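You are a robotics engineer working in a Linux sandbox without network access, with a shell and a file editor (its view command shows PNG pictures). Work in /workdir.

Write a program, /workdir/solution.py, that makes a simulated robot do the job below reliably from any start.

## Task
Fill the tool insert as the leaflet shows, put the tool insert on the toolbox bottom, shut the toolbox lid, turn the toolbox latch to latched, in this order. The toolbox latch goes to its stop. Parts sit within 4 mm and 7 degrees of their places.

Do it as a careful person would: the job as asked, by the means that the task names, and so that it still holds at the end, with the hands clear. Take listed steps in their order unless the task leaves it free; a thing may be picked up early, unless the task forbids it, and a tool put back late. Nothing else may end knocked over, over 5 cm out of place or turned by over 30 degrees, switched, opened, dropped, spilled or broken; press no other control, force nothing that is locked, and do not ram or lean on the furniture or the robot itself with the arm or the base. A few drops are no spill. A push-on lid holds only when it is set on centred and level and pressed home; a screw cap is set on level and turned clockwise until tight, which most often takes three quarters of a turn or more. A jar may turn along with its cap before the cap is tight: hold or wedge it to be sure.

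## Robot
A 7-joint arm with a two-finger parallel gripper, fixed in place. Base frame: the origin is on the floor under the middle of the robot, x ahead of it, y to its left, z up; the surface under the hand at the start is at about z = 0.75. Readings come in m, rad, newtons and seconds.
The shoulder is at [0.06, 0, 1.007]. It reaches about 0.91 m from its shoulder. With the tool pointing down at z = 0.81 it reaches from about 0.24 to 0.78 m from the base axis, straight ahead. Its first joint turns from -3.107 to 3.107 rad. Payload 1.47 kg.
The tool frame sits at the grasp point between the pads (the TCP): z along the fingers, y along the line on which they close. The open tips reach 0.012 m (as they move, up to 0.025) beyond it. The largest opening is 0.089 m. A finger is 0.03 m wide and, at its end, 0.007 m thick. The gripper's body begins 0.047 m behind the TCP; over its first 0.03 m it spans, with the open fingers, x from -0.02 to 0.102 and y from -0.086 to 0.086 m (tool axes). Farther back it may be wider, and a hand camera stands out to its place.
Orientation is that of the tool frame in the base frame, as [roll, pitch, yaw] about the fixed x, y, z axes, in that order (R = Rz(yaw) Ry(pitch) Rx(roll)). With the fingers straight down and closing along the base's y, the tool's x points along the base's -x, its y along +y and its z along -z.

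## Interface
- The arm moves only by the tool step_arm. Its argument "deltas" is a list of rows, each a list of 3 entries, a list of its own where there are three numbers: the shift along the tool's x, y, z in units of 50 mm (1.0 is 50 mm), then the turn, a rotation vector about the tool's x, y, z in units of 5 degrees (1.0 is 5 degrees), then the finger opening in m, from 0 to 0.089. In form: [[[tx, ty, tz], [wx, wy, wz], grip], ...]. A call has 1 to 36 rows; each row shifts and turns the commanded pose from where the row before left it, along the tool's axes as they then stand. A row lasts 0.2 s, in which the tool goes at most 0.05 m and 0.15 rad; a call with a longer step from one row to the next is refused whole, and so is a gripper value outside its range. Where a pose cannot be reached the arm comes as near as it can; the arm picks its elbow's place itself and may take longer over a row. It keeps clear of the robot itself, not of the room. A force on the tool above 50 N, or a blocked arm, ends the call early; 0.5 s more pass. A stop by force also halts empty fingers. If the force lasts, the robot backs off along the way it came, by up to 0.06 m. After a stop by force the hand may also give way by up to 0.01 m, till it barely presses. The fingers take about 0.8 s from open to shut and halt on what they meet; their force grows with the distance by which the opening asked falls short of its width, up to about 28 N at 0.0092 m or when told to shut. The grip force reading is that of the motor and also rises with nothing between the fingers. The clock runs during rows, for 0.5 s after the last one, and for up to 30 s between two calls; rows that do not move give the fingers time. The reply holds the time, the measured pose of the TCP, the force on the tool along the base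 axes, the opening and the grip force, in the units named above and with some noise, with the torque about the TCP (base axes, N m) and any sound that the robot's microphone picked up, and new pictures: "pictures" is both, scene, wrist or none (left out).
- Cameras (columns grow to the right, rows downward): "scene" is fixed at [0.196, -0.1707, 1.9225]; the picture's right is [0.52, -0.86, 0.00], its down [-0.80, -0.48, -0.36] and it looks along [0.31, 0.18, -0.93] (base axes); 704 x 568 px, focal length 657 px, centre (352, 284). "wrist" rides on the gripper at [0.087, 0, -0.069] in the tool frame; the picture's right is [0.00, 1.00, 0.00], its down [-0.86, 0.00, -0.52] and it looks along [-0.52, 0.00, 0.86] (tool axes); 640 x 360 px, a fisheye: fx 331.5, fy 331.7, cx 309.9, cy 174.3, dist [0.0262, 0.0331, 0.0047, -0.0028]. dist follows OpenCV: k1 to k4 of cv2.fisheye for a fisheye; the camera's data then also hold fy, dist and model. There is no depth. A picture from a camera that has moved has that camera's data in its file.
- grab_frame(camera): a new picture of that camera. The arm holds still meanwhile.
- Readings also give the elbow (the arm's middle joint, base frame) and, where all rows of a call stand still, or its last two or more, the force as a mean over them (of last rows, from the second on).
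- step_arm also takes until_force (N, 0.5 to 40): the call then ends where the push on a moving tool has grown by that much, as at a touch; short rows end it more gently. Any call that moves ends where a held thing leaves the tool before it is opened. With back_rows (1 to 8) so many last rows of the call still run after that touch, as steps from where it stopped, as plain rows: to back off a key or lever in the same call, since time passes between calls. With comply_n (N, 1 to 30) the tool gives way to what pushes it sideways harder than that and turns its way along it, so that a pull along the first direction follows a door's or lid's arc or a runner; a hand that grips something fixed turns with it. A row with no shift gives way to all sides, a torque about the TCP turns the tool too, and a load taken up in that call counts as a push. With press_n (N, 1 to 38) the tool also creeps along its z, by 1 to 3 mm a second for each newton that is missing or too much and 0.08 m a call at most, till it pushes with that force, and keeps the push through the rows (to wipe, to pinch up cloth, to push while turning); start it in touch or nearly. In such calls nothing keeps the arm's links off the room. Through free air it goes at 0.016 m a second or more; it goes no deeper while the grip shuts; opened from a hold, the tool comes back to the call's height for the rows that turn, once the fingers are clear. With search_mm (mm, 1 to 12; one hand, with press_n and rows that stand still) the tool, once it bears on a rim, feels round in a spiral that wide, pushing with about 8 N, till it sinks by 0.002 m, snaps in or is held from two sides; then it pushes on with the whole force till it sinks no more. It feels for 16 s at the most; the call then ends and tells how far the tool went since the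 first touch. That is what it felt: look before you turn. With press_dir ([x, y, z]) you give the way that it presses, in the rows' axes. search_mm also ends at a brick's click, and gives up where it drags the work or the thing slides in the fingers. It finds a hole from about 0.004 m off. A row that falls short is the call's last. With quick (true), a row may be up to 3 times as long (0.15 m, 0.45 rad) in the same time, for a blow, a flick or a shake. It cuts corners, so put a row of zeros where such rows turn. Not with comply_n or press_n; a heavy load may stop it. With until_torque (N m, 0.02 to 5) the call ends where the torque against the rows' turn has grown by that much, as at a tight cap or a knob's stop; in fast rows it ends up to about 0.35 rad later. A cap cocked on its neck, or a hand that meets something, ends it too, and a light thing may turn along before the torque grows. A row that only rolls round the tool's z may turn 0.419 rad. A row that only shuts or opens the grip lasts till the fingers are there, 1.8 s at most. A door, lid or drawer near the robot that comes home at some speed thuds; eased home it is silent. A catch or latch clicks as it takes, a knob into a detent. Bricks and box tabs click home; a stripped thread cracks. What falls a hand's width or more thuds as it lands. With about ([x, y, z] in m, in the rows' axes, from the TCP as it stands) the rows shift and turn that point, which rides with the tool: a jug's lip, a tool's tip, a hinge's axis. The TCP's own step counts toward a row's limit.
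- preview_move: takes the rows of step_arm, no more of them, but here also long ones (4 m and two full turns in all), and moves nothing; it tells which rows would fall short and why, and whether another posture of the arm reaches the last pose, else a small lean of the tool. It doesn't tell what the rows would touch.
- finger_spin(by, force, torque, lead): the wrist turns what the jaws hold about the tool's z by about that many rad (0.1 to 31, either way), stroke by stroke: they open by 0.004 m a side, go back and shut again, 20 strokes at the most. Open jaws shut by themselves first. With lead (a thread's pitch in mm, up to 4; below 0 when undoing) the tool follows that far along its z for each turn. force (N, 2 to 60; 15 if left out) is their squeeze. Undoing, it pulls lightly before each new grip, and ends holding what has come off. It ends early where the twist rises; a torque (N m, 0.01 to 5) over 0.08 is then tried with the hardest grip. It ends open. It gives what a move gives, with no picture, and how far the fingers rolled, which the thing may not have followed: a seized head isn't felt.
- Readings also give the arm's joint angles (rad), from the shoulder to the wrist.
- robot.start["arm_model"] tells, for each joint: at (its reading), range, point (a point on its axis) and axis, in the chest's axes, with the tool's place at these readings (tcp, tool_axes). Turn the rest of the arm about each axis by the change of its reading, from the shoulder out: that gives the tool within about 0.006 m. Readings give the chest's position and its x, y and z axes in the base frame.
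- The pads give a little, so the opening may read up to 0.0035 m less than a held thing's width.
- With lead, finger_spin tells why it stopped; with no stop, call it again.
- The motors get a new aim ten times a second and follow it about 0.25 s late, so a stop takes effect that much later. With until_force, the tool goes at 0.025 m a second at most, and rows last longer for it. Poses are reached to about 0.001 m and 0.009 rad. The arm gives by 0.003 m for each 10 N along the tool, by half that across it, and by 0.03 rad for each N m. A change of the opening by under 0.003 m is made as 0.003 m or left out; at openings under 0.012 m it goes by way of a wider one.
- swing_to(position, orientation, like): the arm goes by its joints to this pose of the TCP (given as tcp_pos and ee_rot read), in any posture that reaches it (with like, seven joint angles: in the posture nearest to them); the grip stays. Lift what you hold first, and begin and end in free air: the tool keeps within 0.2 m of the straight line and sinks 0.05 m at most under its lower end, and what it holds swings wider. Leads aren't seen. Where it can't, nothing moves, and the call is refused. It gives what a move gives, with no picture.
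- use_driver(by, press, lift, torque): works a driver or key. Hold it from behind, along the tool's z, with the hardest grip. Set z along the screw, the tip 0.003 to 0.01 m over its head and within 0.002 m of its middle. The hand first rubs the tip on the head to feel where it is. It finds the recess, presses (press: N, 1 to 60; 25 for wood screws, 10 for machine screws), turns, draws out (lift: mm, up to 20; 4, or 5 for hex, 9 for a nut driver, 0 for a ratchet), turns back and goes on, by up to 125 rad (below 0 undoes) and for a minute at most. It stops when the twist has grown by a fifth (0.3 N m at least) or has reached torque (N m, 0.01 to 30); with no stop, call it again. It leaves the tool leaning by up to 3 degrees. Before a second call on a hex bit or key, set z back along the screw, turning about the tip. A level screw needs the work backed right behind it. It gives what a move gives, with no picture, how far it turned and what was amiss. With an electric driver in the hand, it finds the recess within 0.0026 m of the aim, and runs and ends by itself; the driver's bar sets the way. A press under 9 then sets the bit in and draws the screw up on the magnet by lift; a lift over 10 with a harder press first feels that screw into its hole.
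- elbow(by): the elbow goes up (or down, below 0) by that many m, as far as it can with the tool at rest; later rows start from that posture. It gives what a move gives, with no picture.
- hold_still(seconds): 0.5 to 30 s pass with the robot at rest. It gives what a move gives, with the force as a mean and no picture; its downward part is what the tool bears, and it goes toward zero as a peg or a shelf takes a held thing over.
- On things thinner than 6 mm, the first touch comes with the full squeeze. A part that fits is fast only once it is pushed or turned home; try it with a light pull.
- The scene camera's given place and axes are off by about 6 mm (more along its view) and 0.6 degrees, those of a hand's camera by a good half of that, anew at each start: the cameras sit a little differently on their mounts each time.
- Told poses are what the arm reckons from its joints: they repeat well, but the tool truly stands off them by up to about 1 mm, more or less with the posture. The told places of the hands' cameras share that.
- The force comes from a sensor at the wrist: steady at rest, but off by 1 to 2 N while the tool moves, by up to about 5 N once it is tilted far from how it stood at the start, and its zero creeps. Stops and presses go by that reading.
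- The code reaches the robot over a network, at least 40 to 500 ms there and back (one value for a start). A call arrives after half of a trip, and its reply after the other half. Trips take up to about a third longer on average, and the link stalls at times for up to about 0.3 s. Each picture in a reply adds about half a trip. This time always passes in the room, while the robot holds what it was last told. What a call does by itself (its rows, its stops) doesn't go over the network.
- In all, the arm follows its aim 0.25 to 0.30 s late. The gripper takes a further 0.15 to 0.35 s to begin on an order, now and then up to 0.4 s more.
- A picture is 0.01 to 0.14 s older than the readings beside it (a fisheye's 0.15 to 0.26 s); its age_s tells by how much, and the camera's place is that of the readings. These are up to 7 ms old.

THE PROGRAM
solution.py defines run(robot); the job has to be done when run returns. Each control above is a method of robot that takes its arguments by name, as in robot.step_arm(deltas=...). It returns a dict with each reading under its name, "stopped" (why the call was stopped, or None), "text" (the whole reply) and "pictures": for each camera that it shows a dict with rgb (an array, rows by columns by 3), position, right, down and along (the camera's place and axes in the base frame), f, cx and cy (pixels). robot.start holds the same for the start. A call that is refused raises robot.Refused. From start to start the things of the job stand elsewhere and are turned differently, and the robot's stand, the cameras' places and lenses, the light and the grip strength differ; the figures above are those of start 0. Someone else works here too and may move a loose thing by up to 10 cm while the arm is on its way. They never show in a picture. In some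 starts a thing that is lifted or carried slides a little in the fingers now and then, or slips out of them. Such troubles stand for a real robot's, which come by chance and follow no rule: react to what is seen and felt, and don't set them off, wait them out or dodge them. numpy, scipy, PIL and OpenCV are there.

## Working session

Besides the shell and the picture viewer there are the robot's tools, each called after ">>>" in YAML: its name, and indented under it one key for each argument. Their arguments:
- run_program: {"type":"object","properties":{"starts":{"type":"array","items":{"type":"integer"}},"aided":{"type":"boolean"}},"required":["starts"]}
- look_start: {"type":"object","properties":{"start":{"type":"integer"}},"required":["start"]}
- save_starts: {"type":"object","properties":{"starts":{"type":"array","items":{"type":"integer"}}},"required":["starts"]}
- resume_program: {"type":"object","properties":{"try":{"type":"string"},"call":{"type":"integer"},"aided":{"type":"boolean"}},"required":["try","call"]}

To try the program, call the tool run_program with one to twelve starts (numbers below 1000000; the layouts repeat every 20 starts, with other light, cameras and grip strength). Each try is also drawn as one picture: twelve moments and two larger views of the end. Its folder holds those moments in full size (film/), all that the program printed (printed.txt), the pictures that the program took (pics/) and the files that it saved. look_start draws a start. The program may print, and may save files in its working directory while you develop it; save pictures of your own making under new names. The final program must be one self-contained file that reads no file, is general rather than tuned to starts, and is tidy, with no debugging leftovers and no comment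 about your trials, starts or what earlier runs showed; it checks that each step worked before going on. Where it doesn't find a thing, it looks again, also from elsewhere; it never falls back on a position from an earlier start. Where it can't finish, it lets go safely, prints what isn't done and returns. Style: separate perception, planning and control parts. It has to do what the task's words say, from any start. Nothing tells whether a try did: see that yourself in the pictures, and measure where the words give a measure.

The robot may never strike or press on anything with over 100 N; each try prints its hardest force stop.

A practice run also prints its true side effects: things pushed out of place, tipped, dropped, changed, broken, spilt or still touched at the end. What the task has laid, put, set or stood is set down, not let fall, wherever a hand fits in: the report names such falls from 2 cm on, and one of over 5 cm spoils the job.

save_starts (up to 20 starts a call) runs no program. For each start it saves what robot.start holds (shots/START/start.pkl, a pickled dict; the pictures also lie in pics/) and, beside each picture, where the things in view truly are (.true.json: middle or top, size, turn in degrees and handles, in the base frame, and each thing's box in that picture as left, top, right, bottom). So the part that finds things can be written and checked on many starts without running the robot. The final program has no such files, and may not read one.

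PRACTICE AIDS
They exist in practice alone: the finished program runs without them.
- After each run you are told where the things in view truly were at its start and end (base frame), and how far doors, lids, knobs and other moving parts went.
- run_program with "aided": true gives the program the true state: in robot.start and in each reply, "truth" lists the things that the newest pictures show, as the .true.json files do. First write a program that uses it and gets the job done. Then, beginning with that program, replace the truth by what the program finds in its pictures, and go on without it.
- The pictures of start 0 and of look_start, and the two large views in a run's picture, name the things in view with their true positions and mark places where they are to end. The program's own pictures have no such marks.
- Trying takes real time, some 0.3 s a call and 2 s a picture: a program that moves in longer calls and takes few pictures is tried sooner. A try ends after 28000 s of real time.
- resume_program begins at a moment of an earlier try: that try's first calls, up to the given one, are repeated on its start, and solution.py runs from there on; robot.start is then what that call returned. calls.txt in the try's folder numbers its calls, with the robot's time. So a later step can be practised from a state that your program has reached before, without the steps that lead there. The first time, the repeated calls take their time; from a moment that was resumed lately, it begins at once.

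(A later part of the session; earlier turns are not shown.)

View /workdir/v/chk042.png

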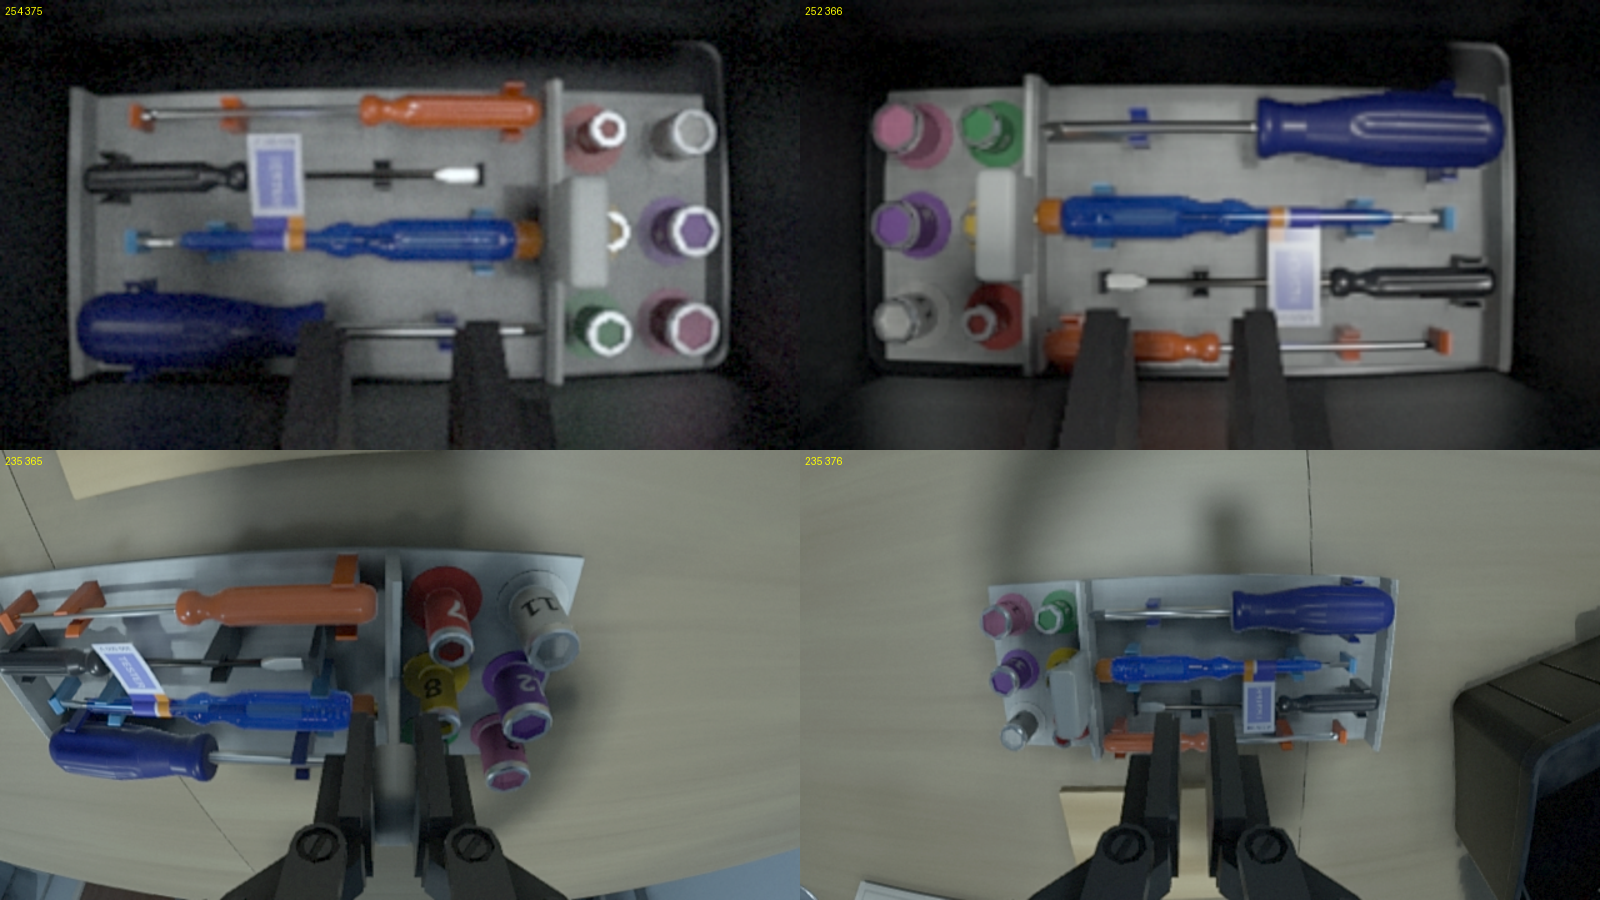

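```bash
cd /workdir; md5sum solution.py runs/042_start258/solution.py; python -c "import solution; print(callable(solution.run))"; grep -c -i -E "truth|open\(|pickle|imwrite" solution.py; cat runs/042_start*/printed.txt | sort | uniq -c
```

```text
1dc3d81af24db48731a2db9eb51e5deb  solution.py
1dc3d81af24db48731a2db9eb51e5deb  runs/042_start258/solution.py
True
0
     12 Done.
      1 Setback: the hand was stopped on its way
      4 Setback: the pink socket slipped out of the fingers
      1 Setback: the purple socket isn't where it was
      1 Setback: the purple socket slipped out of the fingers
      1 Setback: the red socket slipped out of the fingers
      1 Setback: the tool insert slipped out of the fingers
      2 Setback: the white socket slipped out of the fingers
```

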